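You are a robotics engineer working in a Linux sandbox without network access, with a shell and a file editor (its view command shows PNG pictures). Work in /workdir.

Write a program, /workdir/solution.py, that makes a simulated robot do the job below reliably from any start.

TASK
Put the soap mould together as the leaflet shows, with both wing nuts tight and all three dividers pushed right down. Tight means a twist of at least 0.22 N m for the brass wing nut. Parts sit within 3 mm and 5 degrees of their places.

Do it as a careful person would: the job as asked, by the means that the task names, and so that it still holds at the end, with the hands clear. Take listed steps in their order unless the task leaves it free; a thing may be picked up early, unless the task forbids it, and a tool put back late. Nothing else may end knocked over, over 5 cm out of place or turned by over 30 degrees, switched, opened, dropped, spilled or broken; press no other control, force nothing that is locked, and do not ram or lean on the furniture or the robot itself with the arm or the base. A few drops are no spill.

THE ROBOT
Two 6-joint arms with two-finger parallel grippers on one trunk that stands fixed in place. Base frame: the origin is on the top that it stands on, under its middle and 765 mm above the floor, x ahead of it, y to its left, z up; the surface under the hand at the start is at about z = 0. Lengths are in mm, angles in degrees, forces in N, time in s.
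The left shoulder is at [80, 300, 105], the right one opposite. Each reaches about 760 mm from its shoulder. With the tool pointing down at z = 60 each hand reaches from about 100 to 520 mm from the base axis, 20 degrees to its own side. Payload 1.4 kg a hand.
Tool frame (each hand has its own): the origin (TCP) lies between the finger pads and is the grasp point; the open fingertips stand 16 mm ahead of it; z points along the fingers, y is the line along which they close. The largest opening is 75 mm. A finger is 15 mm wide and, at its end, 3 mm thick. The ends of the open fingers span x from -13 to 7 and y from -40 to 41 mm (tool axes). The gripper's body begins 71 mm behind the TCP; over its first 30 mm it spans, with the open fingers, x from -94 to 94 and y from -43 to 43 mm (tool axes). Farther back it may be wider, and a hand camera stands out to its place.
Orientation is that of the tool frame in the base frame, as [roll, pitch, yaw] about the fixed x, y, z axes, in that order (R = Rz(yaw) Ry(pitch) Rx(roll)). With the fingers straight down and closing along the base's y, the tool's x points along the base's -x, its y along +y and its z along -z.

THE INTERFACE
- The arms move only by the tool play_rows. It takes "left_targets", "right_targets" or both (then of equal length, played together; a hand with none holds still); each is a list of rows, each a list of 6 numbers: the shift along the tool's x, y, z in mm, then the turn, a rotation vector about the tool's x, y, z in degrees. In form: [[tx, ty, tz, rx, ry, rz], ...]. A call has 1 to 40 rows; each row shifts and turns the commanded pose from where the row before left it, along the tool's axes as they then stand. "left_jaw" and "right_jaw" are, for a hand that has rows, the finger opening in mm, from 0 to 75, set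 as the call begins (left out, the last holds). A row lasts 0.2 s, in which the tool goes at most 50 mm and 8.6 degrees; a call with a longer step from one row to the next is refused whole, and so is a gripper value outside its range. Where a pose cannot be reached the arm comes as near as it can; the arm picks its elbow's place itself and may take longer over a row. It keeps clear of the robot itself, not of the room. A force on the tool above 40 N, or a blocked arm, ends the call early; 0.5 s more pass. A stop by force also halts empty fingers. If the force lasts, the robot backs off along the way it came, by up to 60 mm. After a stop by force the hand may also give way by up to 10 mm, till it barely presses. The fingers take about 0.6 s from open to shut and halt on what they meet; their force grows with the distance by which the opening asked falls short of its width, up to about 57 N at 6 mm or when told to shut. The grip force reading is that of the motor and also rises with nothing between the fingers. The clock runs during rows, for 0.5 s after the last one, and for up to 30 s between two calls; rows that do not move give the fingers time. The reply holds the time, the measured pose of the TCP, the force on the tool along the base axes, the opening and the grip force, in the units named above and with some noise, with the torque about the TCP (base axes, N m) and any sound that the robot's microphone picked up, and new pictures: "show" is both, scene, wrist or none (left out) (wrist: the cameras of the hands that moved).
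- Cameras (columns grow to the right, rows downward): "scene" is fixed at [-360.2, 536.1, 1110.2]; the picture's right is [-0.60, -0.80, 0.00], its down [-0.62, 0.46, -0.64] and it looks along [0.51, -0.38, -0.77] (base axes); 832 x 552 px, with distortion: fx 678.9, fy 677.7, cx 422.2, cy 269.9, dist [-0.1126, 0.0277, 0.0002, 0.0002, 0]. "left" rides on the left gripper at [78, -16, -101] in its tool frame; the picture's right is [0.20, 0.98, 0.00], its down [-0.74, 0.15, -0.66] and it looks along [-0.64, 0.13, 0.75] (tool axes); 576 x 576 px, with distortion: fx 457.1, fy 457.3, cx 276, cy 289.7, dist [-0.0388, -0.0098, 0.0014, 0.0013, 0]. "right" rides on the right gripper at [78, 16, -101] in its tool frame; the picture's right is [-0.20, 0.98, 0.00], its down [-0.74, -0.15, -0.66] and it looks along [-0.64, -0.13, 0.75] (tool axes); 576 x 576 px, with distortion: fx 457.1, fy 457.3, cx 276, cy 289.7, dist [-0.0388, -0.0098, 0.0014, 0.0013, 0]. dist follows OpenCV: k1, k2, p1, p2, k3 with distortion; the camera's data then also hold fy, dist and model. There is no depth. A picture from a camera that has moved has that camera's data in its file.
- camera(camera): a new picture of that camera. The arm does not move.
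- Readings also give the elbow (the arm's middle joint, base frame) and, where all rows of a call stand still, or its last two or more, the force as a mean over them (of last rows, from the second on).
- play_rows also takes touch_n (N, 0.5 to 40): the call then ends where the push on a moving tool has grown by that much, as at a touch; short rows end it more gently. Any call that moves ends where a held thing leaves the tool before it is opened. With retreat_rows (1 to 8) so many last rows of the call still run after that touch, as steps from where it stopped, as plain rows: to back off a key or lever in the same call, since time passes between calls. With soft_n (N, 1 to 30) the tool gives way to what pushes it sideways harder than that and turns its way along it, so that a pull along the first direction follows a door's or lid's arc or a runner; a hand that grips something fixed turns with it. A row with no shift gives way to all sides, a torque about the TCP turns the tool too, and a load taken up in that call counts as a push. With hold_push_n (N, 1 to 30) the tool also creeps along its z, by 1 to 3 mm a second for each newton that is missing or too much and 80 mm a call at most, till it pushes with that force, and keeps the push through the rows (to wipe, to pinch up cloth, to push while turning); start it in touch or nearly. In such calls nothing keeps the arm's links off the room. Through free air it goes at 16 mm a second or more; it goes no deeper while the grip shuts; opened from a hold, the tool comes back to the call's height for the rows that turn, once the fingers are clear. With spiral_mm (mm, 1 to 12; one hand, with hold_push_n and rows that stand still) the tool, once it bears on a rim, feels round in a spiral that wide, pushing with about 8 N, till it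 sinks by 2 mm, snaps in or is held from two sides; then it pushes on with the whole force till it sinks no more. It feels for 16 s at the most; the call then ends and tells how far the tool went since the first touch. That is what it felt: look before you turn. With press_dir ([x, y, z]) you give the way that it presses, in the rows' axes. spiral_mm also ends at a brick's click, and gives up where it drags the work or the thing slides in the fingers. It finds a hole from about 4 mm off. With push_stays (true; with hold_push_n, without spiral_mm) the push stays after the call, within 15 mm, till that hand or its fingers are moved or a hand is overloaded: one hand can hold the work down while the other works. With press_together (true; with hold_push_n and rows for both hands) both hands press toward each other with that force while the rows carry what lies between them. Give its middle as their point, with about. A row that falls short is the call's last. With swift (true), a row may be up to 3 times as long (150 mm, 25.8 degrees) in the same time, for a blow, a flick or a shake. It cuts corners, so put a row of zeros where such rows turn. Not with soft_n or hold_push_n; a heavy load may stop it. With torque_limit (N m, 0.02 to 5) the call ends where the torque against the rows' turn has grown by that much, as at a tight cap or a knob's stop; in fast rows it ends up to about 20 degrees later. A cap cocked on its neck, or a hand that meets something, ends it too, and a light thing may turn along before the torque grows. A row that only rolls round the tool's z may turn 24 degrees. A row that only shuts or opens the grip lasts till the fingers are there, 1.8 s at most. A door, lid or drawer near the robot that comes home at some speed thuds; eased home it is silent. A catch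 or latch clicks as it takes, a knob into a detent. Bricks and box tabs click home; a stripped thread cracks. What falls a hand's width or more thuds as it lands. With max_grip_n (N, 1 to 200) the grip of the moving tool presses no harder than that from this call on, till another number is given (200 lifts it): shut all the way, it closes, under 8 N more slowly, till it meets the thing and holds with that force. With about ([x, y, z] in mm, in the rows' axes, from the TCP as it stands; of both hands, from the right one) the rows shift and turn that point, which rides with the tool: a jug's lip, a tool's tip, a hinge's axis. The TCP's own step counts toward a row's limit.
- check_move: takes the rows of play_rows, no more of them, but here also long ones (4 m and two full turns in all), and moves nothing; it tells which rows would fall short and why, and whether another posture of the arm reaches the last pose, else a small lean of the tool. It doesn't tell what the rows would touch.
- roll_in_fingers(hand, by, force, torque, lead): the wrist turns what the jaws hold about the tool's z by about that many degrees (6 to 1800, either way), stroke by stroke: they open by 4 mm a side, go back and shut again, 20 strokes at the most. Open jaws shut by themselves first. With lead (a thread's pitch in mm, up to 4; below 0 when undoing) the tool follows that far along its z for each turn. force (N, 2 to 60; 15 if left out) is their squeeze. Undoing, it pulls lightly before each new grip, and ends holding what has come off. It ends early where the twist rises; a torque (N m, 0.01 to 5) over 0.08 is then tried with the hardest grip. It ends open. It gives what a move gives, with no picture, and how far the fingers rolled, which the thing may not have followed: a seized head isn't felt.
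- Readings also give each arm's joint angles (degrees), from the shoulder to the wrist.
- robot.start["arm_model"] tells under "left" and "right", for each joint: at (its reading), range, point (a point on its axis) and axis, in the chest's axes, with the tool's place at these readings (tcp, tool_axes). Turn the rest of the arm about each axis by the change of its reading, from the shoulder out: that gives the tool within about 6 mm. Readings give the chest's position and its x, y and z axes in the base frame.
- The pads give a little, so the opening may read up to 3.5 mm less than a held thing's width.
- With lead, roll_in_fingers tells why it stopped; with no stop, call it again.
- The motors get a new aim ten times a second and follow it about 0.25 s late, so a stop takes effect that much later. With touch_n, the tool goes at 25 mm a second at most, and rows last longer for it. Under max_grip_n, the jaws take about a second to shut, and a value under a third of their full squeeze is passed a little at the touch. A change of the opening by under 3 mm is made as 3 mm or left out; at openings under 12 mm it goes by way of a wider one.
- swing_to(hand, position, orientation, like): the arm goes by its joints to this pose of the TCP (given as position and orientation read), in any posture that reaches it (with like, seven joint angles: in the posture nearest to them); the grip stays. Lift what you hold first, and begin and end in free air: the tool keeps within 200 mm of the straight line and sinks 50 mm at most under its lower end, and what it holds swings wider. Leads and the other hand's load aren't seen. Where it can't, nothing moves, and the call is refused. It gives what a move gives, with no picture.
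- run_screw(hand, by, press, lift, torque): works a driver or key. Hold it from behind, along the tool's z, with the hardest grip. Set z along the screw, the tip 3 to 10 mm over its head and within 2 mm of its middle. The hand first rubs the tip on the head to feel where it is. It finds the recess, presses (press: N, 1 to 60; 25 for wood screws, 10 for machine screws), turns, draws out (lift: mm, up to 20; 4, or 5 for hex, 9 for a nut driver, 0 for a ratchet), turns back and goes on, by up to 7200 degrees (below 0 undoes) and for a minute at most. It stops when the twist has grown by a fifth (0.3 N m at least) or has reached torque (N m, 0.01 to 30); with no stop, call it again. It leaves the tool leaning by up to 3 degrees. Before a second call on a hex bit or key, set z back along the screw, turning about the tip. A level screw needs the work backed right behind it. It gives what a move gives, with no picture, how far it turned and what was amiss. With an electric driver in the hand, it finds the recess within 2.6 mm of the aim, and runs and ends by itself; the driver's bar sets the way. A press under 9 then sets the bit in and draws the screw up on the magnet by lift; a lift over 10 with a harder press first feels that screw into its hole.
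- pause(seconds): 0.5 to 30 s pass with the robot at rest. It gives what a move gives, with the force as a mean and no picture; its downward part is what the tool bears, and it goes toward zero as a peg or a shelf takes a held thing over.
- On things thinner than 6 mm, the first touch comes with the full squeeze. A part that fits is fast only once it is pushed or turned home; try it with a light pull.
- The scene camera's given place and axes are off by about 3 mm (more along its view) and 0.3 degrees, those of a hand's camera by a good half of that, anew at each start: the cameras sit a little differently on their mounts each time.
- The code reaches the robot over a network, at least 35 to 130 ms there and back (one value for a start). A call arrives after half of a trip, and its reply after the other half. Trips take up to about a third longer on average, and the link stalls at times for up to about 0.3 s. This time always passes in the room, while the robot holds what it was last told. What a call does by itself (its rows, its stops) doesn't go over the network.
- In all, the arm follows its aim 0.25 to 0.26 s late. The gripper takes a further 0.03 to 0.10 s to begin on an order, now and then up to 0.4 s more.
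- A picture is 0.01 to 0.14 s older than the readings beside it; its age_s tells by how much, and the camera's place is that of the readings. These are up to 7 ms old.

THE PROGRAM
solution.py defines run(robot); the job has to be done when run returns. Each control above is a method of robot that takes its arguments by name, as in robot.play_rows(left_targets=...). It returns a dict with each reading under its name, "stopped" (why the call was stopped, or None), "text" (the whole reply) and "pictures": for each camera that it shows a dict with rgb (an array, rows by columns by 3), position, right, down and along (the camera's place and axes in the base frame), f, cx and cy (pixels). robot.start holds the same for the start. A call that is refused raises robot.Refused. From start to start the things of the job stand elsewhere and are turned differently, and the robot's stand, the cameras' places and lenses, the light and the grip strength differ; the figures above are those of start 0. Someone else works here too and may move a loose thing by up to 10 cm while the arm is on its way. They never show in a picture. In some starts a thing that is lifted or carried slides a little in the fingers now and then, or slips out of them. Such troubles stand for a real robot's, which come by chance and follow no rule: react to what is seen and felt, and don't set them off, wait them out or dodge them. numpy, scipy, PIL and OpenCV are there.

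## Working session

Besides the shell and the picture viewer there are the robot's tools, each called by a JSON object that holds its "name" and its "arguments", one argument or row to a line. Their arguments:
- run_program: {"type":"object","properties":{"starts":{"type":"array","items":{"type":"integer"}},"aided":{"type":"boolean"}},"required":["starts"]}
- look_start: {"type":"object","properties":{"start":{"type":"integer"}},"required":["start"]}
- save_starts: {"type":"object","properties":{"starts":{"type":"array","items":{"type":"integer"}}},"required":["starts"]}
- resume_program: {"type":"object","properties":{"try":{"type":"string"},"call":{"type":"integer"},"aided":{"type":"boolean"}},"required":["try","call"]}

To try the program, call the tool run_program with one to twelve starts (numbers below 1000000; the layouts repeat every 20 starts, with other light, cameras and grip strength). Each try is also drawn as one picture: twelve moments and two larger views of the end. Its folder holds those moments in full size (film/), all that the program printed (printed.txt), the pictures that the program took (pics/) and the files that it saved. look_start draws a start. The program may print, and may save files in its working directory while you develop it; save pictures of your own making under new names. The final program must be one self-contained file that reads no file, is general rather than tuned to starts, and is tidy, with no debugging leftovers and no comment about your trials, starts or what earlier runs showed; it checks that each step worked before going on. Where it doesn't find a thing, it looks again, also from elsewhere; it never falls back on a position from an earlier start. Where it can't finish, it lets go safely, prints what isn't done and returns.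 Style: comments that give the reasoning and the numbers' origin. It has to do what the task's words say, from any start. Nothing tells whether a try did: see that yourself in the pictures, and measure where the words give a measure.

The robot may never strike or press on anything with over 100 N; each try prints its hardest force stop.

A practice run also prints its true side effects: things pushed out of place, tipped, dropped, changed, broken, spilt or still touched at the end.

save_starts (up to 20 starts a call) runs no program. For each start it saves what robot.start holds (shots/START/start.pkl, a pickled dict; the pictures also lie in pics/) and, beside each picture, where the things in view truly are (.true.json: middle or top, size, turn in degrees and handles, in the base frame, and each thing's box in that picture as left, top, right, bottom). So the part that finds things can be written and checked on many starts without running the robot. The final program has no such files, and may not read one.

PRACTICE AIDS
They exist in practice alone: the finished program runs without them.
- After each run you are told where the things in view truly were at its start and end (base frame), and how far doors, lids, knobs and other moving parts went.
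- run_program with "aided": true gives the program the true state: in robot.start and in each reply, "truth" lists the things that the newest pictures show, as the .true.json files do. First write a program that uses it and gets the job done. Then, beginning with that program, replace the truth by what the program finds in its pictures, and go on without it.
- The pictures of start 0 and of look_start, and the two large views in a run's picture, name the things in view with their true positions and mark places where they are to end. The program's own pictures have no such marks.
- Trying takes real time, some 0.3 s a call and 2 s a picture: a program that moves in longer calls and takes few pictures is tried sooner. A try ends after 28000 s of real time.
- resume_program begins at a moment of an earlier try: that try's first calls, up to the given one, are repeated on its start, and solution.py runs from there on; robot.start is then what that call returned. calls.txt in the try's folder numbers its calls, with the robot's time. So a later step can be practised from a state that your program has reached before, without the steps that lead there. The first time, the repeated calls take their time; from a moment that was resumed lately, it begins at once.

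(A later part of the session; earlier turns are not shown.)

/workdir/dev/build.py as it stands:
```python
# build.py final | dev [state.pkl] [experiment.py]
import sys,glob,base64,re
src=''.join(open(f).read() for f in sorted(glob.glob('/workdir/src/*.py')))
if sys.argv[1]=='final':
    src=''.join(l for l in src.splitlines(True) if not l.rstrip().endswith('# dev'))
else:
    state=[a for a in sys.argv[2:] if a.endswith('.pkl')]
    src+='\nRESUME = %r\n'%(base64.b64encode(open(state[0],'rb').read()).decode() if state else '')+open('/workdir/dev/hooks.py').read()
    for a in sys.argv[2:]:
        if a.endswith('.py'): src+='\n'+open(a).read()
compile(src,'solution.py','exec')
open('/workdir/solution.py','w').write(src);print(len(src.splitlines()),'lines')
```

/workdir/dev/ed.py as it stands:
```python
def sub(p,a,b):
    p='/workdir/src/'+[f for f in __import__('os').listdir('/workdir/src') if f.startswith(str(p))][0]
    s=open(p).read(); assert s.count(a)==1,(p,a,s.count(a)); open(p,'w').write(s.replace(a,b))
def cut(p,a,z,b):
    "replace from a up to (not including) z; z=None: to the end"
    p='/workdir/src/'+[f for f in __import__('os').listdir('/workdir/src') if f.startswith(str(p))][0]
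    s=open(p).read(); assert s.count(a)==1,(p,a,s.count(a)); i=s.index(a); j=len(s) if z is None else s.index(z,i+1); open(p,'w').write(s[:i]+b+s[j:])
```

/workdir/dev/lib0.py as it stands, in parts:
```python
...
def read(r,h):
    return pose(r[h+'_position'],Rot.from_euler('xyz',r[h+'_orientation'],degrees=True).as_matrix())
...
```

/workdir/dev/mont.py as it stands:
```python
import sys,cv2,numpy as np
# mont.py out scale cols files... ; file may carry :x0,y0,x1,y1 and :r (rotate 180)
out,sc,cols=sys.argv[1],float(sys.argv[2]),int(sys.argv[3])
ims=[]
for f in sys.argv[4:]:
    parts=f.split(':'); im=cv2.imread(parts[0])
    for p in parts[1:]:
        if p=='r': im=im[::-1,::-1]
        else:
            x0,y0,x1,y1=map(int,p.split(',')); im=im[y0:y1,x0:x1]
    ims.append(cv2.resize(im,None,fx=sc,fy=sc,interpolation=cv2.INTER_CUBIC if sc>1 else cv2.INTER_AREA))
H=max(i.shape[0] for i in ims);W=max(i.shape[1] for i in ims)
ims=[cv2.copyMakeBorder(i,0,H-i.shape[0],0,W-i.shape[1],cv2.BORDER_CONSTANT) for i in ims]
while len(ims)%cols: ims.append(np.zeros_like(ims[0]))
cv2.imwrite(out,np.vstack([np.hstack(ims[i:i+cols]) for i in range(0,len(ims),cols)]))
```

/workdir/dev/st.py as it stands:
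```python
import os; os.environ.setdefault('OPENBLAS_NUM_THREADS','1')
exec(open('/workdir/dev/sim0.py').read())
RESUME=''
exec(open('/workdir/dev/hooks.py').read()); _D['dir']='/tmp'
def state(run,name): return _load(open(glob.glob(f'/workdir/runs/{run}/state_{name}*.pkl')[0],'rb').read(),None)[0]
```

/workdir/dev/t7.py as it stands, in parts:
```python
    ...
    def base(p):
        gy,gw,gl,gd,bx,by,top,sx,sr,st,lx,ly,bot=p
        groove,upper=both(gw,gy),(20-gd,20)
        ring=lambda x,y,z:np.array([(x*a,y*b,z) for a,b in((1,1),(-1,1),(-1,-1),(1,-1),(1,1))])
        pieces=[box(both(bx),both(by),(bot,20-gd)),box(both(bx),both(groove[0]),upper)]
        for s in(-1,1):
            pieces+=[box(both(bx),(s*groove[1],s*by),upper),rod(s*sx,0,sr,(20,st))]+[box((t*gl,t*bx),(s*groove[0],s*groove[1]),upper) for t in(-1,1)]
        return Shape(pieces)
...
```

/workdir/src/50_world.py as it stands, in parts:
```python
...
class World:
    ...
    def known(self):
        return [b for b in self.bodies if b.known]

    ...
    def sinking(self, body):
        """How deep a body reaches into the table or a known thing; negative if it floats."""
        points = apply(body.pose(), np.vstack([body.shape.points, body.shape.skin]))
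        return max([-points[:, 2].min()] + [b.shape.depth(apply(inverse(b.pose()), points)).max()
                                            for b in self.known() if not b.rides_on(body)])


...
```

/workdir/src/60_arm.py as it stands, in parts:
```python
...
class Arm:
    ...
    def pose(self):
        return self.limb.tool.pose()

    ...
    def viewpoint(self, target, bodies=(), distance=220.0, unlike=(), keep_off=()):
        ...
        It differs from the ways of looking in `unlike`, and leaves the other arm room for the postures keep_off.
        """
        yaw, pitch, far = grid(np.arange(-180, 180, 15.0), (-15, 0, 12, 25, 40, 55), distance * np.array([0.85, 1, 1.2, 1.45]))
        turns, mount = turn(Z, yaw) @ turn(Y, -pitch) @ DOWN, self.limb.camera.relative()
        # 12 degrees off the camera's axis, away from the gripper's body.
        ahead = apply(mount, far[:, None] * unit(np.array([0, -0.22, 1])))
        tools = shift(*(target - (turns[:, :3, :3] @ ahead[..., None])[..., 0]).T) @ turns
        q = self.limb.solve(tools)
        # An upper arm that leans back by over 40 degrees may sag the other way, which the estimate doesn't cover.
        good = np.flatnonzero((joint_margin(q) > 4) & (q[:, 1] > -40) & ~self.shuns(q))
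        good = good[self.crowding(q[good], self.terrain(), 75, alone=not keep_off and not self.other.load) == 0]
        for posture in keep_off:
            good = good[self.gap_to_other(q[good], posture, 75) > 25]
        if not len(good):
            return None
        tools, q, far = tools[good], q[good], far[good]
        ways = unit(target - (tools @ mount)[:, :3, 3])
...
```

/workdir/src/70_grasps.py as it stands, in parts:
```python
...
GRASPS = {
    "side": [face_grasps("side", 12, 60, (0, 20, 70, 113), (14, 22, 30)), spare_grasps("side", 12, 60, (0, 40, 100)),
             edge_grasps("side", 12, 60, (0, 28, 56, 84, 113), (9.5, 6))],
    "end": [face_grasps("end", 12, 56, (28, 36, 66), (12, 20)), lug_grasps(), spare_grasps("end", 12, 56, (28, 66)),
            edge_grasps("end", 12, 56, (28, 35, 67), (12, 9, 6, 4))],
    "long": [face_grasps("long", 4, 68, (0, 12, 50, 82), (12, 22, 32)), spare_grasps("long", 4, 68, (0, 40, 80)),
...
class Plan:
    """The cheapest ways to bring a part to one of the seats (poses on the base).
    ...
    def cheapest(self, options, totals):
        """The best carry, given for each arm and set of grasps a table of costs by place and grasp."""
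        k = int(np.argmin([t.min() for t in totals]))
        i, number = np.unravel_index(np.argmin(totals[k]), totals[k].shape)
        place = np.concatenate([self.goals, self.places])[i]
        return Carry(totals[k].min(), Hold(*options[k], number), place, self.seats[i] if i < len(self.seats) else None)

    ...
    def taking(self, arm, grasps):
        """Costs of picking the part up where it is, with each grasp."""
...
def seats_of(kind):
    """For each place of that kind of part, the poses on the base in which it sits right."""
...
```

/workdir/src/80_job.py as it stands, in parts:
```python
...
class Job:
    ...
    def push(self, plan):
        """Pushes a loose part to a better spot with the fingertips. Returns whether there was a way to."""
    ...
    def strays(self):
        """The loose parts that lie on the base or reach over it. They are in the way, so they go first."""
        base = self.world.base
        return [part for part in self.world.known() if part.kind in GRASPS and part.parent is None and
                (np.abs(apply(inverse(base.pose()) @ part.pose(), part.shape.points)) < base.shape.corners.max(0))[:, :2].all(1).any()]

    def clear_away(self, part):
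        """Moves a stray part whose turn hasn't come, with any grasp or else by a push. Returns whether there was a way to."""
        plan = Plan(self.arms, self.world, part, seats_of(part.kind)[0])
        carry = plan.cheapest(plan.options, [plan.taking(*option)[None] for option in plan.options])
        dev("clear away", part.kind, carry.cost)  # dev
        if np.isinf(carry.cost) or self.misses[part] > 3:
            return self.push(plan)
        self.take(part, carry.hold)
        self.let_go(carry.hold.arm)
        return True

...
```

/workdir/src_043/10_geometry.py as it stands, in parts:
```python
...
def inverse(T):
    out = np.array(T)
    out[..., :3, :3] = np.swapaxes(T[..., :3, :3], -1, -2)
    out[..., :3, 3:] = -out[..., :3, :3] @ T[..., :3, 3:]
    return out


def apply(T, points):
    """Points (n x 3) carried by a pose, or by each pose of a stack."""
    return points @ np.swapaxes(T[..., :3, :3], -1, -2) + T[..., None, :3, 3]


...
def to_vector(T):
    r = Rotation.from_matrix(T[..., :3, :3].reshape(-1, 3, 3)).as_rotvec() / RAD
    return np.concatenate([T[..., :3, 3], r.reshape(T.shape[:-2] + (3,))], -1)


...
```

```bash
cd /workdir && cat > /tmp/e.py <<'E'
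exec(open('dev/ed.py').read())
sub(60,"# An upper arm that leans back by over 40 degrees may sag the other way, which the estimate doesn't cover.",
"# The model of the arm's sag doesn't hold for an upper arm that leans far back.")
cut(80,'''        base = self.world.base
        return [part for part in self.world.known() if part.kind in GRASPS''','    def clear_away','''        base = self.world.base
        loose = [part for part in self.world.known() if part.kind in GRASPS and part.parent is None]
        back, half = inverse(base.pose()), base.shape.corners[:, :2].max(0)
        return [part for part in loose if (np.abs(apply(back @ part.pose(), part.shape.points)[:, :2]) < half).all(1).any()]

''')
E
python3 /tmp/e.py; python3 dev/build.py dev; cat > dev/t58.py <<'E'
exec(open('/workdir/dev/st.py').read())
for run,name in (('043_start82','677'),('043_start86','398')):
    job=state(run,name); w=job.world
    for part in job.strays():
        plan = Plan(job.arms, w, part, seats_of(part.kind)[0])
        carry = plan.cheapest(plan.options, [plan.taking(*option)[None] for option in plan.options])
        print(run,part.kind,carry.cost,carry.hold.arm.name,carry.hold.width,to_vector(carry.hold.grasp).round(), w.sinking(part))
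        if np.isinf(carry.cost): print(plan.push(job.left.random,0))
E
python3 dev/t58.py & (OPENBLAS_NUM_THREADS=1 python3 dev/fake.py 13,18; ) ; wait; OPENBLAS_NUM_THREADS=1 python3 dev/fake.py 14 drop end 55 150
```

```text
3029 lines
043_start82 end 2.9278115109607015 left 29.5 [   0.  -18.   44. -125. -125.   -5.] 3.7017782779614095
043_start86 end 5.8357633956003365 left 12 [  69.   -0.   45. -180.    0.    8.] 2.0864153726574273
331 tight 0.02 (np.float64(-6.000000000000469), np.float64(0.6041666666666572)) [256. 128.   0.   0.   0.  91.]
444 tight 0.02 (np.float64(49.00000000000071), np.float64(0.65625)) [256. 128.   0.   0.   0.  91.]
The mould is together.
13 calls 643 open []  Lsi12 Lsi12 Len30 Ren30 Len30 Rnu45 Rnu45 Rnu45 Lnu18 Llo4 Rsh4 Lsh4 Rsh4 57s
293 tight 0.02 (np.float64(103.99999999999986), np.float64(0.5)) [305.  80.   0.   0.   0.  83.]
428 tight 0.02 (np.float64(38.99999999999987), np.float64(0.1354166666666572)) [305.  80.   0.   0.   0.  83.]
The mould is together.
18 calls 596 open []  Lsi12 Lsi12 Ren30 Ren30 Len30 Lnu45 Rnu45 Lnu45 Llo4 Rsh4 Rsh4 32s
121 TROUBLE the end slipped from the fingers
328 tight 0.02 (np.float64(108.99999999999991), np.float64(0.4479166666666572)) [289. 106.   0.   0.   0.  86.]
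426 tight 0.02 (np.float64(54.00000000000017), np.float64(0.6736111111111001)) [289. 106.   0.   0.   0.  86.]
The mould is together.
14 calls 623 open []  Lsi12 Lsi12 Ren30 Ren30 Ren56 Len30 Rnu45 Lnu45 Llo4 Rsh4 Lsh4 Rsh4 37s
```

```bash
cd /workdir && python3 dev/build.py final && cp -r src src_044 && cp solution.py dev/final_044.py && grep -n "dev(\|checkpoint\|# dev" solution.py | head; python3 -c "import ast;ast.parse(open('solution.py').read())"; python3 -m pyflakes solution.py 2>/dev/null | head
```

```text
2902 lines
```

{"name": "run_program", "arguments": {
  "starts": [102,103,104,105,106,107,108,109,110,111,112,113]
}}

```text
start 102: the program ran to its end; ended at 940 s after 646 calls; force stops 0; side effects: none; picture: runs/044_start102/film.png
truly, at the start (base frame, mm): soap mould base middle [308.0, 56.0, 46.0], turned -90.0 degrees; soap mould side middle [336.0, 406.0, 38.0], turned 0.0 degrees; soap mould end middle [373.0, -152.0, 36.0], turned -87.0 degrees; short soap divider middle [282.0, -297.0, 42.0], turned 3.0 degrees; soap mould side middle [336.0, 336.0, 38.0], turned 0.0 degrees; soap mould end middle [378.0, -222.0, 36.0], turned -87.0 degrees; short soap divider middle [407.0, -290.0, 42.0], turned 3.0 degrees; long soap divider middle [337.0, 266.0, 42.0], turned 0.0 degrees; brass wing nut middle [238.0, -157.0, 20.0], turned -87.0 degrees; brass wing nut middle [212.0, -254.0, 17.0], turned -36.0 degrees; left soap mould parts board middle [336.0, 336.0, 12.0], turned -90.0 degrees; right soap mould parts board middle [337.0, -216.0, 12.0], turned -87.0 degrees; soap mould leaflet middle [578.0, 57.0, 133.0], turned -89.0 degrees
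truly, at the end (base frame, mm): soap mould base middle [312.0, 57.0, 46.0], turned -90.0 degrees; soap mould side middle [363.0, 57.0, 46.0], turned -90.0 degrees; soap mould end middle [311.0, 169.0, 48.0], turned 90.0 degrees; short soap divider middle [313.0, 25.0, 54.0], turned 1.0 degrees; soap mould side middle [261.0, 56.0, 46.0], turned -90.0 degrees; soap mould end middle [313.0, -56.0, 48.0], turned -90.0 degrees; short soap divider middle [312.0, 87.0, 54.0], turned 1.0 degrees; long soap divider middle [312.0, 56.0, 54.0], turned -89.0 degrees; brass wing nut middle [313.0, -65.0, 87.0], turned -163.0 degrees; brass wing nut middle [311.0, 179.0, 87.0], turned -65.0 degrees; left soap mould parts board middle [336.0, 336.0, 12.0], turned -90.0 degrees; right soap mould parts board middle [337.0, -216.0, 12.0], turned -87.0 degrees; soap mould leaflet middle [578.0, 57.0, 133.0], turned -89.0 degrees
The mould is together.

start 103: the program ran to its end; ended at 1130 s after 813 calls; force stops 0; side effects: none; picture: runs/044_start103/film.png
truly, at the start (base frame, mm): soap mould base middle [266.0, 25.0, 46.0], turned -90.0 degrees; soap mould side middle [302.0, 372.0, 38.0], turned 1.0 degrees; soap mould end middle [335.0, -170.0, 36.0], turned -85.0 degrees; short soap divider middle [224.0, -333.0, 42.0], turned 0.0 degrees; soap mould side middle [304.0, 302.0, 38.0], turned 1.0 degrees; soap mould end middle [324.0, -264.0, 36.0], turned -90.0 degrees; short soap divider middle [349.0, -334.0, 42.0], turned 0.0 degrees; long soap divider middle [305.0, 232.0, 42.0], turned 1.0 degrees; brass wing nut middle [178.0, -157.0, 17.0], turned 118.0 degrees; brass wing nut middle [209.0, -283.0, 17.0], turned -95.0 degrees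; left soap mould parts board middle [303.0, 302.0, 12.0], turned -89.0 degrees; right soap mould parts board middle [285.0, -255.0, 12.0], turned -90.0 degrees; soap mould leaflet middle [549.0, 27.0, 133.0], turned -88.0 degrees
truly, at the end (base frame, mm): soap mould base middle [270.0, 23.0, 46.0], turned -90.0 degrees; soap mould side middle [321.0, 23.0, 46.0], turned -90.0 degrees; soap mould end middle [270.0, 136.0, 48.0], turned 90.0 degrees; short soap divider middle [270.0, -8.0, 54.0], turned 0.0 degrees; soap mould side middle [219.0, 23.0, 46.0], turned -90.0 degrees; soap mould end middle [270.0, -89.0, 48.0], turned -90.0 degrees; short soap divider middle [270.0, 54.0, 54.0], turned 0.0 degrees; long soap divider middle [270.0, 24.0, 54.0], turned -90.0 degrees; brass wing nut middle [270.0, -99.0, 87.0], turned 140.0 degrees; brass wing nut middle [270.0, 145.0, 87.0], turned -70.0 degrees; left soap mould parts board middle [303.0, 302.0, 12.0], turned -89.0 degrees; right soap mould parts board middle [285.0, -255.0, 12.0], turned -90.0 degrees; soap mould leaflet middle [549.0, 27.0, 133.0], turned -88.0 degrees
The mould is together.

start 104: the program ran to its end; ended at 1711 s after 1241 calls; force stops 0; side effects: none; picture: runs/044_start104/film.png
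truly, at the start (base frame, mm): soap mould base middle [307.0, 28.0, 46.0], turned -94.0 degrees; soap mould side middle [364.0, 375.0, 38.0], turned -4.0 degrees; soap mould end middle [359.0, -195.0, 36.0], turned -94.0 degrees; short soap divider middle [249.0, -327.0, 42.0], turned -4.0 degrees; soap mould side middle [358.0, 305.0, 38.0], turned -4.0 degrees; soap mould end middle [354.0, -265.0, 36.0], turned -94.0 degrees; short soap divider middle [373.0, -336.0, 42.0], turned -4.0 degrees; long soap divider middle [353.0, 235.0, 42.0], turned -4.0 degrees; brass wing nut middle [211.0, -150.0, 17.0], turned -59.0 degrees; brass wing nut middle [197.0, -288.0, 17.0], turned -171.0 degrees; left soap mould parts board middle [358.0, 305.0, 12.0], turned -94.0 degrees; right soap mould parts board middle [315.0, -253.0, 12.0], turned -94.0 degrees; soap mould leaflet middle [576.0, 7.0, 133.0], turned -93.0 degrees; plain gauze panel middle [431.0, -246.0, -305.0], turned -94.0 degrees; plain gauze panel middle [351.0, -240.0, -305.0], turned -94.0 degrees
truly, at the end (base frame, mm): soap mould base middle [306.0, 28.0, 46.0], turned -96.0 degrees; soap mould side middle [357.0, 23.0, 46.0], turned -96.0 degrees; soap mould end middle [317.0, 139.0, 48.0], turned 84.0 degrees; short soap divider middle [304.0, -4.0, 54.0], turned 175.0 degrees; soap mould side middle [256.0, 33.0, 46.0], turned -96.0 degrees; soap mould end middle [296.0, -84.0, 48.0], turned -96.0 degrees; short soap divider middle [309.0, 58.0, 54.0], turned -6.0 degrees; long soap divider middle [307.0, 27.0, 54.0], turned -96.0 degrees; brass wing nut middle [294.0, -94.0, 87.0], turned 67.0 degrees; brass wing nut middle [318.0, 149.0, 87.0], turned -8.0 degrees; left soap mould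 parts board middle [358.0, 305.0, 12.0], turned -94.0 degrees; right soap mould parts board middle [315.0, -253.0, 12.0], turned -94.0 degrees; soap mould leaflet middle [576.0, 7.0, 133.0], turned -93.0 degrees
The mould is together.

start 105: the program ran to its end; ended at 971 s after 628 calls; force stops 0; side effects: none; picture: runs/044_start105/film.png
truly, at the start (base frame, mm): soap mould base middle [309.0, -4.0, 46.0], turned -98.0 degrees; soap mould side middle [426.0, 327.0, 38.0], turned -9.0 degrees; soap mould end middle [347.0, -230.0, 36.0], turned -98.0 degrees; short soap divider middle [229.0, -354.0, 42.0], turned -8.0 degrees; soap mould side middle [415.0, 258.0, 38.0], turned -9.0 degrees; soap mould end middle [337.0, -300.0, 36.0], turned -98.0 degrees; short soap divider middle [352.0, -372.0, 42.0], turned -8.0 degrees; long soap divider middle [403.0, 189.0, 42.0], turned -9.0 degrees; brass wing nut middle [171.0, -197.0, 17.0], turned -159.0 degrees; brass wing nut middle [195.0, -275.0, 17.0], turned -117.0 degrees; left soap mould parts board middle [415.0, 258.0, 12.0], turned -99.0 degrees; right soap mould parts board middle [299.0, -286.0, 12.0], turned -98.0 degrees; soap mould leaflet middle [606.0, -58.0, 133.0], turned -98.0 degrees
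truly, at the end (base frame, mm): soap mould base middle [312.0, -6.0, 46.0], turned -100.0 degrees; soap mould side middle [262.0, 3.0, 46.0], turned -100.0 degrees; soap mould end middle [331.0, 104.0, 48.0], turned 80.0 degrees; short soap divider middle [306.0, -37.0, 54.0], turned 170.0 degrees; soap mould side middle [362.0, -15.0, 46.0], turned -100.0 degrees; soap mould end middle [293.0, -117.0, 48.0], turned -100.0 degrees; short soap divider middle [317.0, 25.0, 54.0], turned -10.0 degrees; long soap divider middle [312.0, -6.0, 54.0], turned -100.0 degrees; brass wing nut middle [291.0, -126.0, 87.0], turned -41.0 degrees; brass wing nut middle [333.0, 114.0, 87.0], turned 24.0 degrees; left soap mould parts board middle [415.0, 258.0, 12.0], turned -99.0 degrees; right soap mould parts board middle [299.0, -286.0, 12.0], turned -98.0 degrees; soap mould leaflet middle [606.0, -58.0, 133.0], turned -98.0 degrees
The mould is together.

start 106: the program ran to its end; ended at 971 s after 649 calls; force stops 0; side effects: none; picture: runs/044_start106/film.png
truly, at the start (base frame, mm): soap mould base middle [251.0, 83.0, 46.0], turned -83.0 degrees; soap mould side middle [261.0, 432.0, 38.0], turned 2.0 degrees; soap mould end middle [319.0, -135.0, 36.0], turned -88.0 degrees; short soap divider middle [224.0, -278.0, 42.0], turned 2.0 degrees; soap mould side middle [263.0, 362.0, 38.0], turned 2.0 degrees; soap mould end middle [322.0, -205.0, 36.0], turned -88.0 degrees; short soap divider middle [349.0, -274.0, 42.0], turned 2.0 degrees; long soap divider middle [266.0, 292.0, 42.0], turned 2.0 degrees; brass wing nut middle [151.0, -113.0, 16.0], turned 103.0 degrees; brass wing nut middle [203.0, -198.0, 17.0], turned -62.0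 degrees; left soap mould parts board middle [263.0, 362.0, 12.0], turned -88.0 degrees; right soap mould parts board middle [281.0, -198.0, 12.0], turned -88.0 degrees; soap mould leaflet middle [512.0, 90.0, 133.0], turned -87.0 degrees
truly, at the end (base frame, mm): soap mould base middle [252.0, 80.0, 46.0], turned -85.0 degrees; soap mould side middle [302.0, 84.0, 46.0], turned -85.0 degrees; soap mould end middle [242.0, 192.0, 48.0], turned 95.0 degrees; short soap divider middle [255.0, 49.0, 54.0], turned -175.0 degrees; soap mould side middle [201.0, 76.0, 46.0], turned -85.0 degrees; soap mould end middle [262.0, -32.0, 48.0], turned -85.0 degrees; short soap divider middle [249.0, 110.0, 54.0], turned 5.0 degrees; long soap divider middle [252.0, 80.0, 54.0], turned -85.0 degrees; brass wing nut middle [241.0, 202.0, 87.0], turned 17.0 degrees; brass wing nut middle [262.0, -41.0, 87.0], turned -21.0 degrees; left soap mould parts board middle [263.0, 362.0, 12.0], turned -88.0 degrees; right soap mould parts board middle [281.0, -198.0, 12.0], turned -88.0 degrees; soap mould leaflet middle [512.0, 90.0, 133.0], turned -87.0 degrees
The mould is together.

start 107: the program ran to its end; ended at 993 s after 645 calls; force stops 0; side effects: none; picture: runs/044_start107/film.png
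truly, at the start (base frame, mm): soap mould base middle [306.0, 66.0, 46.0], turned -93.0 degrees; soap mould side middle [384.0, 412.0, 38.0], turned -5.0 degrees; soap mould end middle [364.0, -157.0, 36.0], turned -93.0 degrees; short soap divider middle [257.0, -290.0, 42.0], turned -3.0 degrees; soap mould side middle [378.0, 342.0, 38.0], turned -5.0 degrees; soap mould end middle [360.0, -226.0, 36.0], turned -93.0 degrees; short soap divider middle [382.0, -297.0, 42.0], turned -3.0 degrees; long soap divider middle [372.0, 272.0, 42.0], turned -5.0 degrees; brass wing nut middle [195.0, -134.0, 16.0], turned 44.0 degrees; brass wing nut middle [213.0, -242.0, 17.0], turned -108.0 degrees; left soap mould parts board middle [378.0, 342.0, 12.0], turned -95.0 degrees; right soap mould parts board middle [321.0, -216.0, 12.0], turned -93.0 degrees; soap mould leaflet middle [594.0, 43.0, 133.0], turned -94.0 degrees
truly, at the end (base frame, mm): soap mould base middle [306.0, 65.0, 46.0], turned -94.0 degrees; soap mould side middle [357.0, 61.0, 46.0], turned -94.0 degrees; soap mould end middle [298.0, -47.0, 48.0], turned -94.0 degrees; short soap divider middle [304.0, 34.0, 54.0], turned 176.0 degrees; soap mould side middle [255.0, 69.0, 46.0], turned -94.0 degrees; soap mould end middle [314.0, 177.0, 48.0], turned 86.0 degrees; short soap divider middle [308.0, 96.0, 54.0], turned -4.0 degrees; long soap divider middle [306.0, 65.0, 54.0], turned -94.0 degrees; brass wing nut middle [297.0, -57.0, 87.0], turned 19.0 degrees; brass wing nut middle [314.0, 187.0, 87.0], turned 65.0 degrees; left soap mould parts board middle [378.0, 342.0, 12.0], turned -95.0 degrees; right soap mould parts board middle [321.0, -216.0, 12.0], turned -93.0 degrees;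 soap mould leaflet middle [594.0, 43.0, 133.0], turned -94.0 degrees
The mould is together.

start 108: the program ran to its end; ended at 1089 s after 731 calls; force stops 0; side effects: none; picture: runs/044_start108/film.png
truly, at the start (base frame, mm): soap mould base middle [293.0, 47.0, 46.0], turned -85.0 degrees; soap mould side middle [306.0, 393.0, 38.0], turned 5.0 degrees; soap mould end middle [380.0, -165.0, 36.0], turned -85.0 degrees; short soap divider middle [292.0, -312.0, 42.0], turned 5.0 degrees; soap mould side middle [311.0, 324.0, 38.0], turned 5.0 degrees; soap mould end middle [386.0, -235.0, 36.0], turned -85.0 degrees; short soap divider middle [416.0, -302.0, 42.0], turned 5.0 degrees; long soap divider middle [317.0, 254.0, 42.0], turned 5.0 degrees; brass wing nut middle [239.0, -251.0, 17.0], turned -108.0 degrees; right soap mould parts board middle [345.0, -230.0, 12.0], turned -85.0 degrees; left soap mould parts board middle [311.0, 324.0, 12.0], turned -85.0 degrees; soap mould leaflet middle [573.0, 64.0, 133.0], turned -84.0 degrees
truly, at the end (base frame, mm): soap mould base middle [296.0, 46.0, 46.0], turned -86.0 degrees; soap mould side middle [245.0, 43.0, 46.0], turned -86.0 degrees; soap mould end middle [288.0, 158.0, 48.0], turned 94.0 degrees; short soap divider middle [298.0, 15.0, 54.0], turned 4.0 degrees; soap mould side middle [347.0, 49.0, 46.0], turned -86.0 degrees; soap mould end middle [304.0, -66.0, 48.0], turned -86.0 degrees; short soap divider middle [294.0, 77.0, 54.0], turned 4.0 degrees; long soap divider middle [296.0, 46.0, 54.0], turned -86.0 degrees; brass wing nut middle [288.0, 168.0, 87.0], turned -92.0 degrees; brass wing nut middle [304.0, -75.0, 87.0], turned 92.0 degrees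; left soap mould parts board middle [311.0, 324.0, 12.0], turned -85.0 degrees; right soap mould parts board middle [345.0, -230.0, 12.0], turned -85.0 degrees; soap mould leaflet middle [573.0, 64.0, 133.0], turned -84.0 degrees
The mould is together.

start 109: the program ran to its end; ended at 1013 s after 695 calls; force stops 0; side effects: none; picture: runs/044_start109/film.png
truly, at the start (base frame, mm): soap mould base middle [252.0, 104.0, 46.0], turned -93.0 degrees; soap mould side middle [298.0, 452.0, 38.0], turned -3.0 degrees; soap mould end middle [312.0, -118.0, 36.0], turned -93.0 degrees; short soap divider middle [205.0, -253.0, 42.0], turned -3.0 degrees; soap mould side middle [295.0, 382.0, 38.0], turned -3.0 degrees; soap mould end middle [309.0, -188.0, 36.0], turned -93.0 degrees; short soap divider middle [330.0, -258.0, 42.0], turned -3.0 degrees; long soap divider middle [292.0, 312.0, 42.0], turned -3.0 degrees; brass wing nut middle [145.0, -70.0, 17.0], turned 160.0 degrees; brass wing nut middle [164.0, -201.0, 17.0], turned -179.0 degrees; left soap mould parts board middle [295.0, 382.0, 12.0], turned -93.0 degrees; right soap mould parts board middle [269.0, -177.0, 12.0], turned -93.0 degrees; soap mould leaflet middle [522.0, 91.0, 133.0], turned -92.0 degrees
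truly, at the end (base frame, mm): soap mould base middle [253.0, 103.0, 46.0], turned -95.0 degrees; soap mould side middle [202.0, 107.0, 46.0], turned -95.0 degrees; soap mould end middle [243.0, -10.0, 48.0], turned -95.0 degrees; short soap divider middle [249.0, 71.0, 54.0], turned 175.0 degrees; soap mould side middle [303.0, 98.0, 46.0], turned -95.0 degrees; soap mould end middle [262.0, 214.0, 48.0], turned 85.0 degrees; short soap divider middle [255.0, 133.0, 54.0], turned -5.0 degrees; long soap divider middle [252.0, 102.0, 54.0], turned -95.0 degrees; brass wing nut middle [242.0, -19.0, 87.0], turned -175.0 degrees; brass wing nut middle [263.0, 224.0, 87.0], turned -77.0 degrees; left soap mould parts board middle [295.0, 382.0, 12.0], turned -93.0 degrees; right soap mould parts board middle [269.0, -178.0, 12.0], turned -93.0 degrees; soap mould leaflet middle [522.0, 91.0, 133.0], turned -92.0 degrees
The mould is together.

start 110: the program ran to its end; ended at 948 s after 634 calls; force stops 0; side effects: none; picture: runs/044_start110/film.png
truly, at the start (base frame, mm): soap mould base middle [310.0, 70.0, 46.0], turned -85.0 degrees; soap mould side middle [357.0, 430.0, 38.0], turned 2.0 degrees; soap mould end middle [395.0, -136.0, 36.0], turned -85.0 degrees; short soap divider middle [308.0, -284.0, 42.0], turned 5.0 degrees; soap mould side middle [360.0, 360.0, 38.0], turned 2.0 degrees; soap mould end middle [401.0, -206.0, 36.0], turned -85.0 degrees; short soap divider middle [432.0, -273.0, 42.0], turned 5.0 degrees; long soap divider middle [362.0, 290.0, 42.0], turned 2.0 degrees; brass wing nut middle [206.0, -144.0, 9.0], turned 34.0 degrees; brass wing nut middle [275.0, -175.0, 17.0], turned -51.0 degrees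; left soap mould parts board middle [360.0, 360.0, 12.0], turned -88.0 degrees; right soap mould parts board middle [361.0, -201.0, 12.0], turned -85.0 degrees; soap mould leaflet middle [610.0, 89.0, 133.0], turned -87.0 degrees
truly, at the end (base frame, mm): soap mould base middle [311.0, 69.0, 46.0], turned -86.0 degrees; soap mould side middle [361.0, 72.0, 46.0], turned -86.0 degrees; soap mould end middle [302.0, 180.0, 48.0], turned 94.0 degrees; short soap divider middle [314.0, 37.0, 54.0], turned 4.0 degrees; soap mould side middle [260.0, 65.0, 46.0], turned -86.0 degrees; soap mould end middle [319.0, -44.0, 48.0], turned -86.0 degrees; short soap divider middle [308.0, 99.0, 54.0], turned 4.0 degrees; long soap divider middle [311.0, 68.0, 54.0], turned -85.0 degrees; brass wing nut middle [301.0, 190.0, 87.0], turned -50.0 degrees; brass wing nut middle [320.0, -53.0, 87.0], turned -40.0 degrees; left soap mould parts board middle [360.0, 360.0, 12.0], turned -88.0 degrees; right soap mould parts board middle [361.0, -201.0, 12.0], turned -85.0 degrees; soap mould leaflet middle [610.0, 89.0, 133.0], turned -87.0 degrees
The mould is together.

start 111: the program ran to its end; ended at 907 s after 612 calls; force stops 1, the hardest at 43 N; side effects: none; picture: runs/044_start111/film.png
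truly, at the start (base frame, mm): soap mould base middle [312.0, 69.0, 46.0], turned -98.0 degrees; soap mould side middle [392.0, 411.0, 38.0], turned -8.0 degrees; soap mould end middle [351.0, -158.0, 36.0], turned -98.0 degrees; short soap divider middle [232.0, -282.0, 42.0], turned -8.0 degrees; soap mould side middle [382.0, 342.0, 38.0], turned -8.0 degrees; soap mould end middle [341.0, -227.0, 36.0], turned -98.0 degrees; short soap divider middle [356.0, -299.0, 42.0], turned -8.0 degrees; long soap divider middle [372.0, 272.0, 42.0], turned -8.0 degrees; brass wing nut middle [240.0, -138.0, 17.0], turned 62.0 degrees; left soap mould parts board middle [381.0, 342.0, 12.0], turned -98.0 degrees; right soap mould parts board middle [302.0, -213.0, 12.0], turned -98.0 degrees; soap mould leaflet middle [580.0, 30.0, 133.0], turned -97.0 degrees
truly, at the end (base frame, mm): soap mould base middle [318.0, 69.0, 46.0], turned -99.0 degrees; soap mould side middle [267.0, 76.0, 46.0], turned -99.0 degrees; soap mould end middle [335.0, 179.0, 48.0], turned 81.0 degrees; short soap divider middle [312.0, 37.0, 54.0], turned 171.0 degrees; soap mould side middle [368.0, 60.0, 46.0], turned -99.0 degrees; soap mould end middle [300.0, -43.0, 48.0], turned -99.0 degrees; short soap divider middle [322.0, 98.0, 54.0], turned -9.0 degrees; long soap divider middle [318.0, 68.0, 54.0], turned -99.0 degrees; brass wing nut middle [337.0, 189.0, 87.0], turned -18.0 degrees; brass wing nut middle [298.0, -52.0, 87.0], turned -166.0 degrees; left soap mould parts board middle [381.0, 341.0, 12.0], turned -98.0 degrees; right soap mould parts board middle [302.0, -213.0, 12.0], turned -98.0 degrees; soap mould leaflet middle [580.0, 30.0, 133.0], turned -97.0 degrees
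The mould is together.

start 112: the program ran to its end; ended at 899 s after 618 calls; force stops 0; side effects: none; picture: runs/044_start112/film.png
truly, at the start (base frame, mm): soap mould base middle [315.0, 62.0, 46.0], turned -89.0 degrees; soap mould side middle [377.0, 412.0, 38.0], turned -4.0 degrees; soap mould end middle [374.0, -155.0, 36.0], turned -92.0 degrees; short soap divider middle [269.0, -291.0, 42.0], turned -2.0 degrees; soap mould side middle [372.0, 342.0, 38.0], turned -4.0 degrees; soap mould end middle [372.0, -225.0, 36.0], turned -92.0 degrees; short soap divider middle [394.0, -295.0, 42.0], turned -2.0 degrees; long soap divider middle [367.0, 272.0, 42.0], turned -4.0 degrees; brass wing nut middle [186.0, -137.0, 9.0], turned 164.0 degrees; brass wing nut middle [200.0, -196.0, 17.0], turned -34.0 degrees; left soap mould parts board middle [372.0, 342.0, 12.0], turned -94.0 degrees; right soap mould parts board middle [332.0, -215.0, 12.0], turned -92.0 degrees; soap mould leaflet middle [592.0, 46.0, 133.0], turned -93.0 degrees
truly, at the end (base frame, mm): soap mould base middle [316.0, 61.0, 46.0], turned -90.0 degrees; soap mould side middle [367.0, 61.0, 46.0], turned -90.0 degrees; soap mould end middle [315.0, 174.0, 48.0], turned 90.0 degrees; short soap divider middle [316.0, 30.0, 54.0], turned 1.0 degrees; soap mould side middle [265.0, 61.0, 46.0], turned -90.0 degrees; soap mould end middle [317.0, -51.0, 48.0], turned -90.0 degrees; short soap divider middle [316.0, 92.0, 54.0], turned 0.0 degrees; long soap divider middle [316.0, 61.0, 54.0], turned -90.0 degrees; brass wing nut middle [316.0, -61.0, 87.0], turned 32.0 degrees; brass wing nut middle [315.0, 183.0, 87.0], turned -64.0 degrees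; left soap mould parts board middle [372.0, 342.0, 12.0], turned -94.0 degrees; right soap mould parts board middle [332.0, -215.0, 12.0], turned -92.0 degrees; soap mould leaflet middle [592.0, 46.0, 133.0], turned -93.0 degrees
The mould is together.

start 113: the program ran to its end; ended at 1024 s after 732 calls; force stops 0; side effects: none; picture: runs/044_start113/film.png
truly, at the start (base frame, mm): soap mould base middle [256.0, 128.0, 46.0], turned -89.0 degrees; soap mould side middle [288.0, 486.0, 38.0], turned 3.0 degrees; soap mould end middle [319.0, -78.0, 36.0], turned -88.0 degrees; short soap divider middle [223.0, -220.0, 42.0], turned 2.0 degrees; soap mould side middle [292.0, 416.0, 38.0], turned 3.0 degrees; soap mould end middle [321.0, -148.0, 36.0], turned -88.0 degrees; short soap divider middle [348.0, -217.0, 42.0], turned 2.0 degrees; long soap divider middle [295.0, 346.0, 42.0], turned 3.0 degrees; brass wing nut middle [171.0, -77.0, 17.0], turned -142.0 degrees; brass wing nut middle [167.0, -161.0, 17.0], turned 43.0 degrees; left soap mould parts board middle [291.0, 416.0, 12.0], turned -87.0 degrees; soap mould leaflet middle [546.0, 148.0, 133.0], turned -86.0 degrees; right soap mould parts board middle [280.0, -141.0, 12.0], turned -88.0 degrees
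truly, at the end (base frame, mm): soap mould base middle [258.0, 126.0, 46.0], turned -89.0 degrees; soap mould side middle [207.0, 125.0, 46.0], turned -89.0 degrees; soap mould end middle [261.0, 14.0, 48.0], turned -89.0 degrees; short soap divider middle [259.0, 95.0, 54.0], turned -179.0 degrees; soap mould side middle [309.0, 127.0, 46.0], turned -89.0 degrees; soap mould end middle [255.0, 238.0, 48.0], turned 91.0 degrees; short soap divider middle [257.0, 157.0, 54.0], turned 2.0 degrees; long soap divider middle [258.0, 126.0, 54.0], turned -88.0 degrees; brass wing nut middle [255.0, 248.0, 87.0], turned -120.0 degrees; left soap mould parts board middle [291.0, 416.0, 12.0], turned -87.0 degrees; soap mould leaflet middle [546.0, 148.0, 133.0], turned -86.0 degrees; right soap mould parts board middle [281.0, -141.0, 12.0], turned -88.0 degrees
The mould is together.
```

View /workdir/runs/044_start113/film.png

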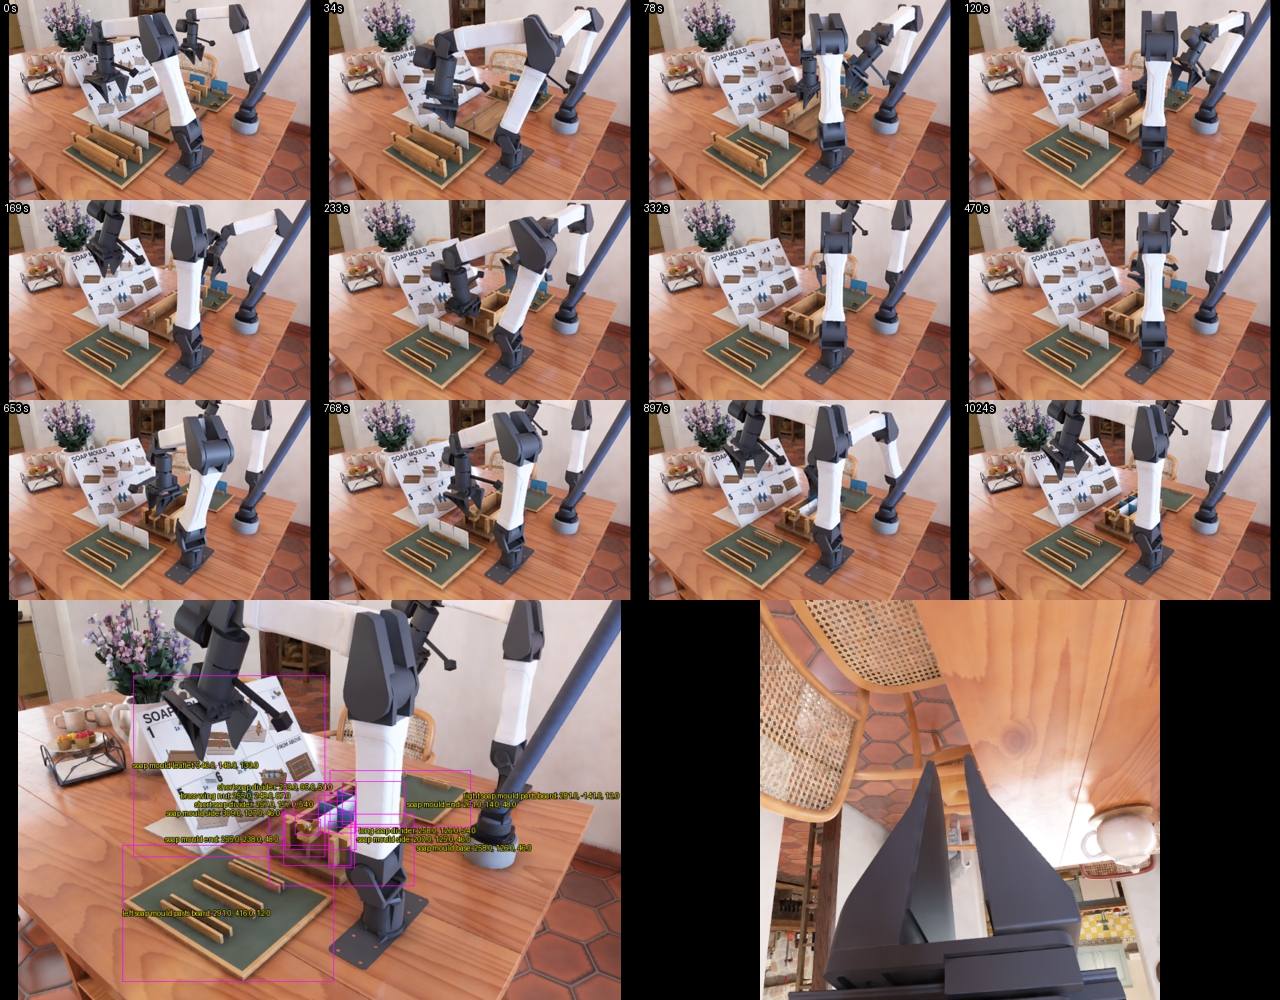

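View /workdir/runs/044_start104/film.png

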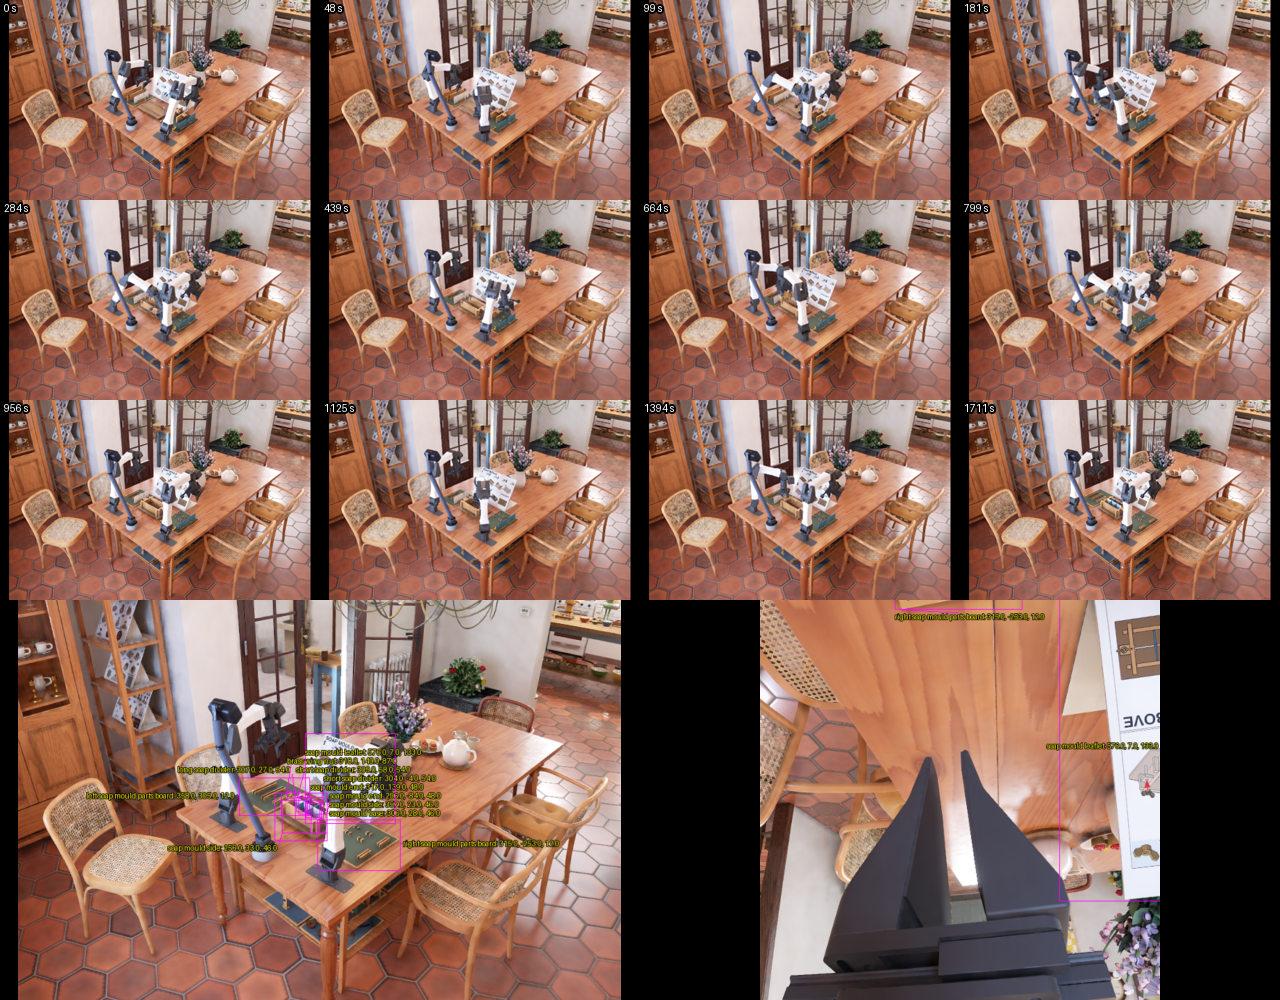

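```bash
cd /workdir; ls runs/044_start104 | head; ls runs/044_start104/pics | wc -l; sed -n 100,112p runs/044_start104/calls.txt | cut -c1-260; cat dev/calls.py; cat dev/replay.py
```

```text
calls.txt
film
film.png
pics
printed.txt
solution.py
468
100 125.7 s play_rows
101 125.8 s camera
102 130.2 s play_rows
103 130.4 s check_move
104 130.6 s check_move
105 138.9 s play_rows
106 139.0 s camera
107 140.7 s play_rows
108 140.8 s camera
109 142.5 s play_rows
110 143.5 s play_rows
111 145.1 s play_rows
112 145.2 s camera
# calls.py run from to [truthname]
import sys,pickle,numpy as np
R=pickle.load(open(f'/workdir/runs/{sys.argv[1]}/replies.pkl','rb'))
for n,nm,k,r in R:
    if int(sys.argv[2])<=n<=int(sys.argv[3]):
        tr=[(t['centre'],t['yaw'],t['tilt']) for t in r.get('truth') or [] if any(t['name'].endswith(a) for a in sys.argv[4:])]
        if nm=='play_rows':
            h=list(k)[0].split('_')[0]
            print(n,h[0],len(list(k.values())[0]),{a:b for a,b in k.items() if 'targets' not in a},r['time_s'],r[h+'_position'],np.delete(r[h+'_joint angles'],2).round(0),r[h+'_opening'],r[h+'_force'],r[h+'_wrist_torque'][2],(r['stopped'] or '')[:70],tr)
        elif nm=='check_move': print(n,nm,r['text'][:150])
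        else: print(n,nm,k,tr)
# exec(open('/workdir/dev/replay.py').read()); job=resume('runs/006_start0', 56); job.run()
import os; os.environ.setdefault('OPENBLAS_NUM_THREADS','1')
exec(open('/workdir/dev/env.py').read())
RESUME=''
exec(compile(open('/workdir/dev/hooks.py').read(),'hooks','exec'))
_F={}
def files_of(run):
    if run not in _F:
        R=[r[0] for r in pickle.load(open(run+'/replies.pkl','rb')) if r[3]['pictures']]
        fs=sorted(glob.glob(run+'/pics/*.png'),key=lambda f:int(f.split('/')[-1].split('_')[0]))
        _F[run]=dict(zip(R[::-1],fs[::-1]))
    return _F[run]
class Done(Exception): pass
class Fake:
    class Refused(Exception): pass
    def __init__(s,run,after=0):
        s.run=run; R=pickle.load(open(run+'/replies.pkl','rb')); s.R=[r for r in R if r[0]>after]; s.stop=1e9
        s.start=pickle.load(open(run+'/start.pkl','rb')) if os.path.exists(run+'/start.pkl') else None
    def __getattr__(s,name):
        def call(**kw):
            if not s.R or s.R[0][0]>s.stop: raise Done()
            n,nm,k,r=s.R.pop(0)
            assert nm==name,(n,nm,name)
            for c,p in r['pictures'].items(): p['rgb']=cv2.imread(files_of(s.run)[n])[...,::-1].copy()
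            return r
        return call
def resume(run,call=0,stop=1e9):
    run=run if run.startswith('/') else '/workdir/runs/'+run
    os.makedirs('/tmp/rp',exist_ok=True); os.system('rm -f /tmp/rp/*'); _D['dir']='/tmp/rp'
    f=Fake(run,call); f.stop=stop; spy=_Spy(f)
    if not call: return Job(spy),{}
    job,_D['calls'],extra=_load(open(sorted(glob.glob(run+'/state_%d_*'%call))[0],'rb').read(),spy)
    return job,extra
def picture_of(run,n):
    run=run if run.startswith('/') else '/workdir/runs/'+run
    f=files_of(run)[n]; p=json.load(open(f[:-4]+'.json')); p['rgb']=cv2.imread(f)[...,::-1].copy(); return f[:-4].split('_')[-1],p
def state_at(run,call):
    "the last checkpoint before a call, with the arms' readings of that call"
    ns=[int(f.split('state_')[1].split('_')[0]) for f in glob.glob(f'/workdir/runs/{run}/state_*')]
    job,extra=resume(run,max(n for n in ns if n<=call))
    r=[r for n,nm,k,r in pickle.load(open(f'/workdir/runs/{run}/replies.pkl','rb')) if n<=call and 'left_position' in r][-1]
    for a in job.arms: a.limb.note(r); a.aim=a.limb.read; a.jaw=a.limb.opening
    return job
```

```bash
cd /workdir && python3 dev/mont.py v/a.png 0.55 4 $(ls runs/044_start113/pics/*.png | sort -V | tail -8); ls runs/044_start104/pics/*.png | sort -V | wc -l; awk '$4=="camera"{n++; printf "%d:%d ", n, $2}' runs/044_start104/calls.txt; python3 dev/mont.py v/b.png 0.28 10 $(ls runs/044_start104/pics/*.png | sort -V | sed -n '60,139p')
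```

```text
234
1:7 2:7 3:8 4:11 5:15 6:19 7:23 8:30 9:39 10:48 11:58 12:72 13:81 14:86 15:99 16:112 17:125 18:139 19:140 20:145 21:153 22:162 23:166 24:170 25:171 26:177 27:179 28:184 29:197 30:204 31:208 32:212 33:213 34:224 35:226 36:232 37:237 38:241 39:247 40:251 41:255 42:255 43:264 44:269 45:284 46:286 47:295 48:300 49:313 50:326 51:340 52:344 53:358 54:373 55:386 56:393 57:405 58:409 59:411 60:414 61:420 62:423 63:438 64:443 65:448 66:456 67:461 68:464 69:467 70:473 71:478 72:484 73:493 74:500 75:514 76:526 77:530 78:536 79:540 80:543 81:556 82:558 83:561 84:580 85:582 86:586 87:594 88:603 89:617 90:619 91:628 92:636 93:638 94:646 95:648 96:653 97:659 98:664 99:669 100:673 101:677 102:677 103:688 104:701 105:704 106:707 107:716 108:724 109:726 110:730 111:744 112:758 113:772 114:779 115:791 116:793 117:796 118:802 119:806 120:821 121:825 122:832 123:840 124:845 125:847 126:850 127:857 128:860 129:866 130:871 131:876 132:892 133:904 134:907 135:913 136:916 137:920 138:933 139:935 140:938 141:941 142:944 143:947 144:956 145:964 146:967 147:988 148:1000 149:1002 150:1011 151:1017 152:1030 153:1050 154:1052 155:1056 156:1063 157:1067 158:1070 159:1071 160:1078 161:1086 162:1090 163:1094 164:1098 165:1099 166:1108 167:1122 168:1145 169:1168 170:1191 171:1214 172:1237 173:1258 174:1273 175:1283 176:1300 177:1306 178:1320 179:1322 180:1323 181:1328 182:1333 183:1337 184:1340 185:1341 186:1348 187:1353 188:1356 189:1360 190:1364 191:1365 192:1371 193:1386 194:1410 195:1433 196:1456 197:1479 198:1502 199:1523 200:1540 201:1546 202:1548 203:1552 204:1559 205:1565 206:1569 207:1575 208:1579 209:1580 210:1589 211:1612 212:1618 213:1619 214:1624 215:1633 216:1638 217:1643 218:1647 219:1654 220:1654 221:1662 222:1664 223:1669 224:1677 225:1679 226:1684 227:1687 228:1693 229:1693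 230:1703 231:1707 
```

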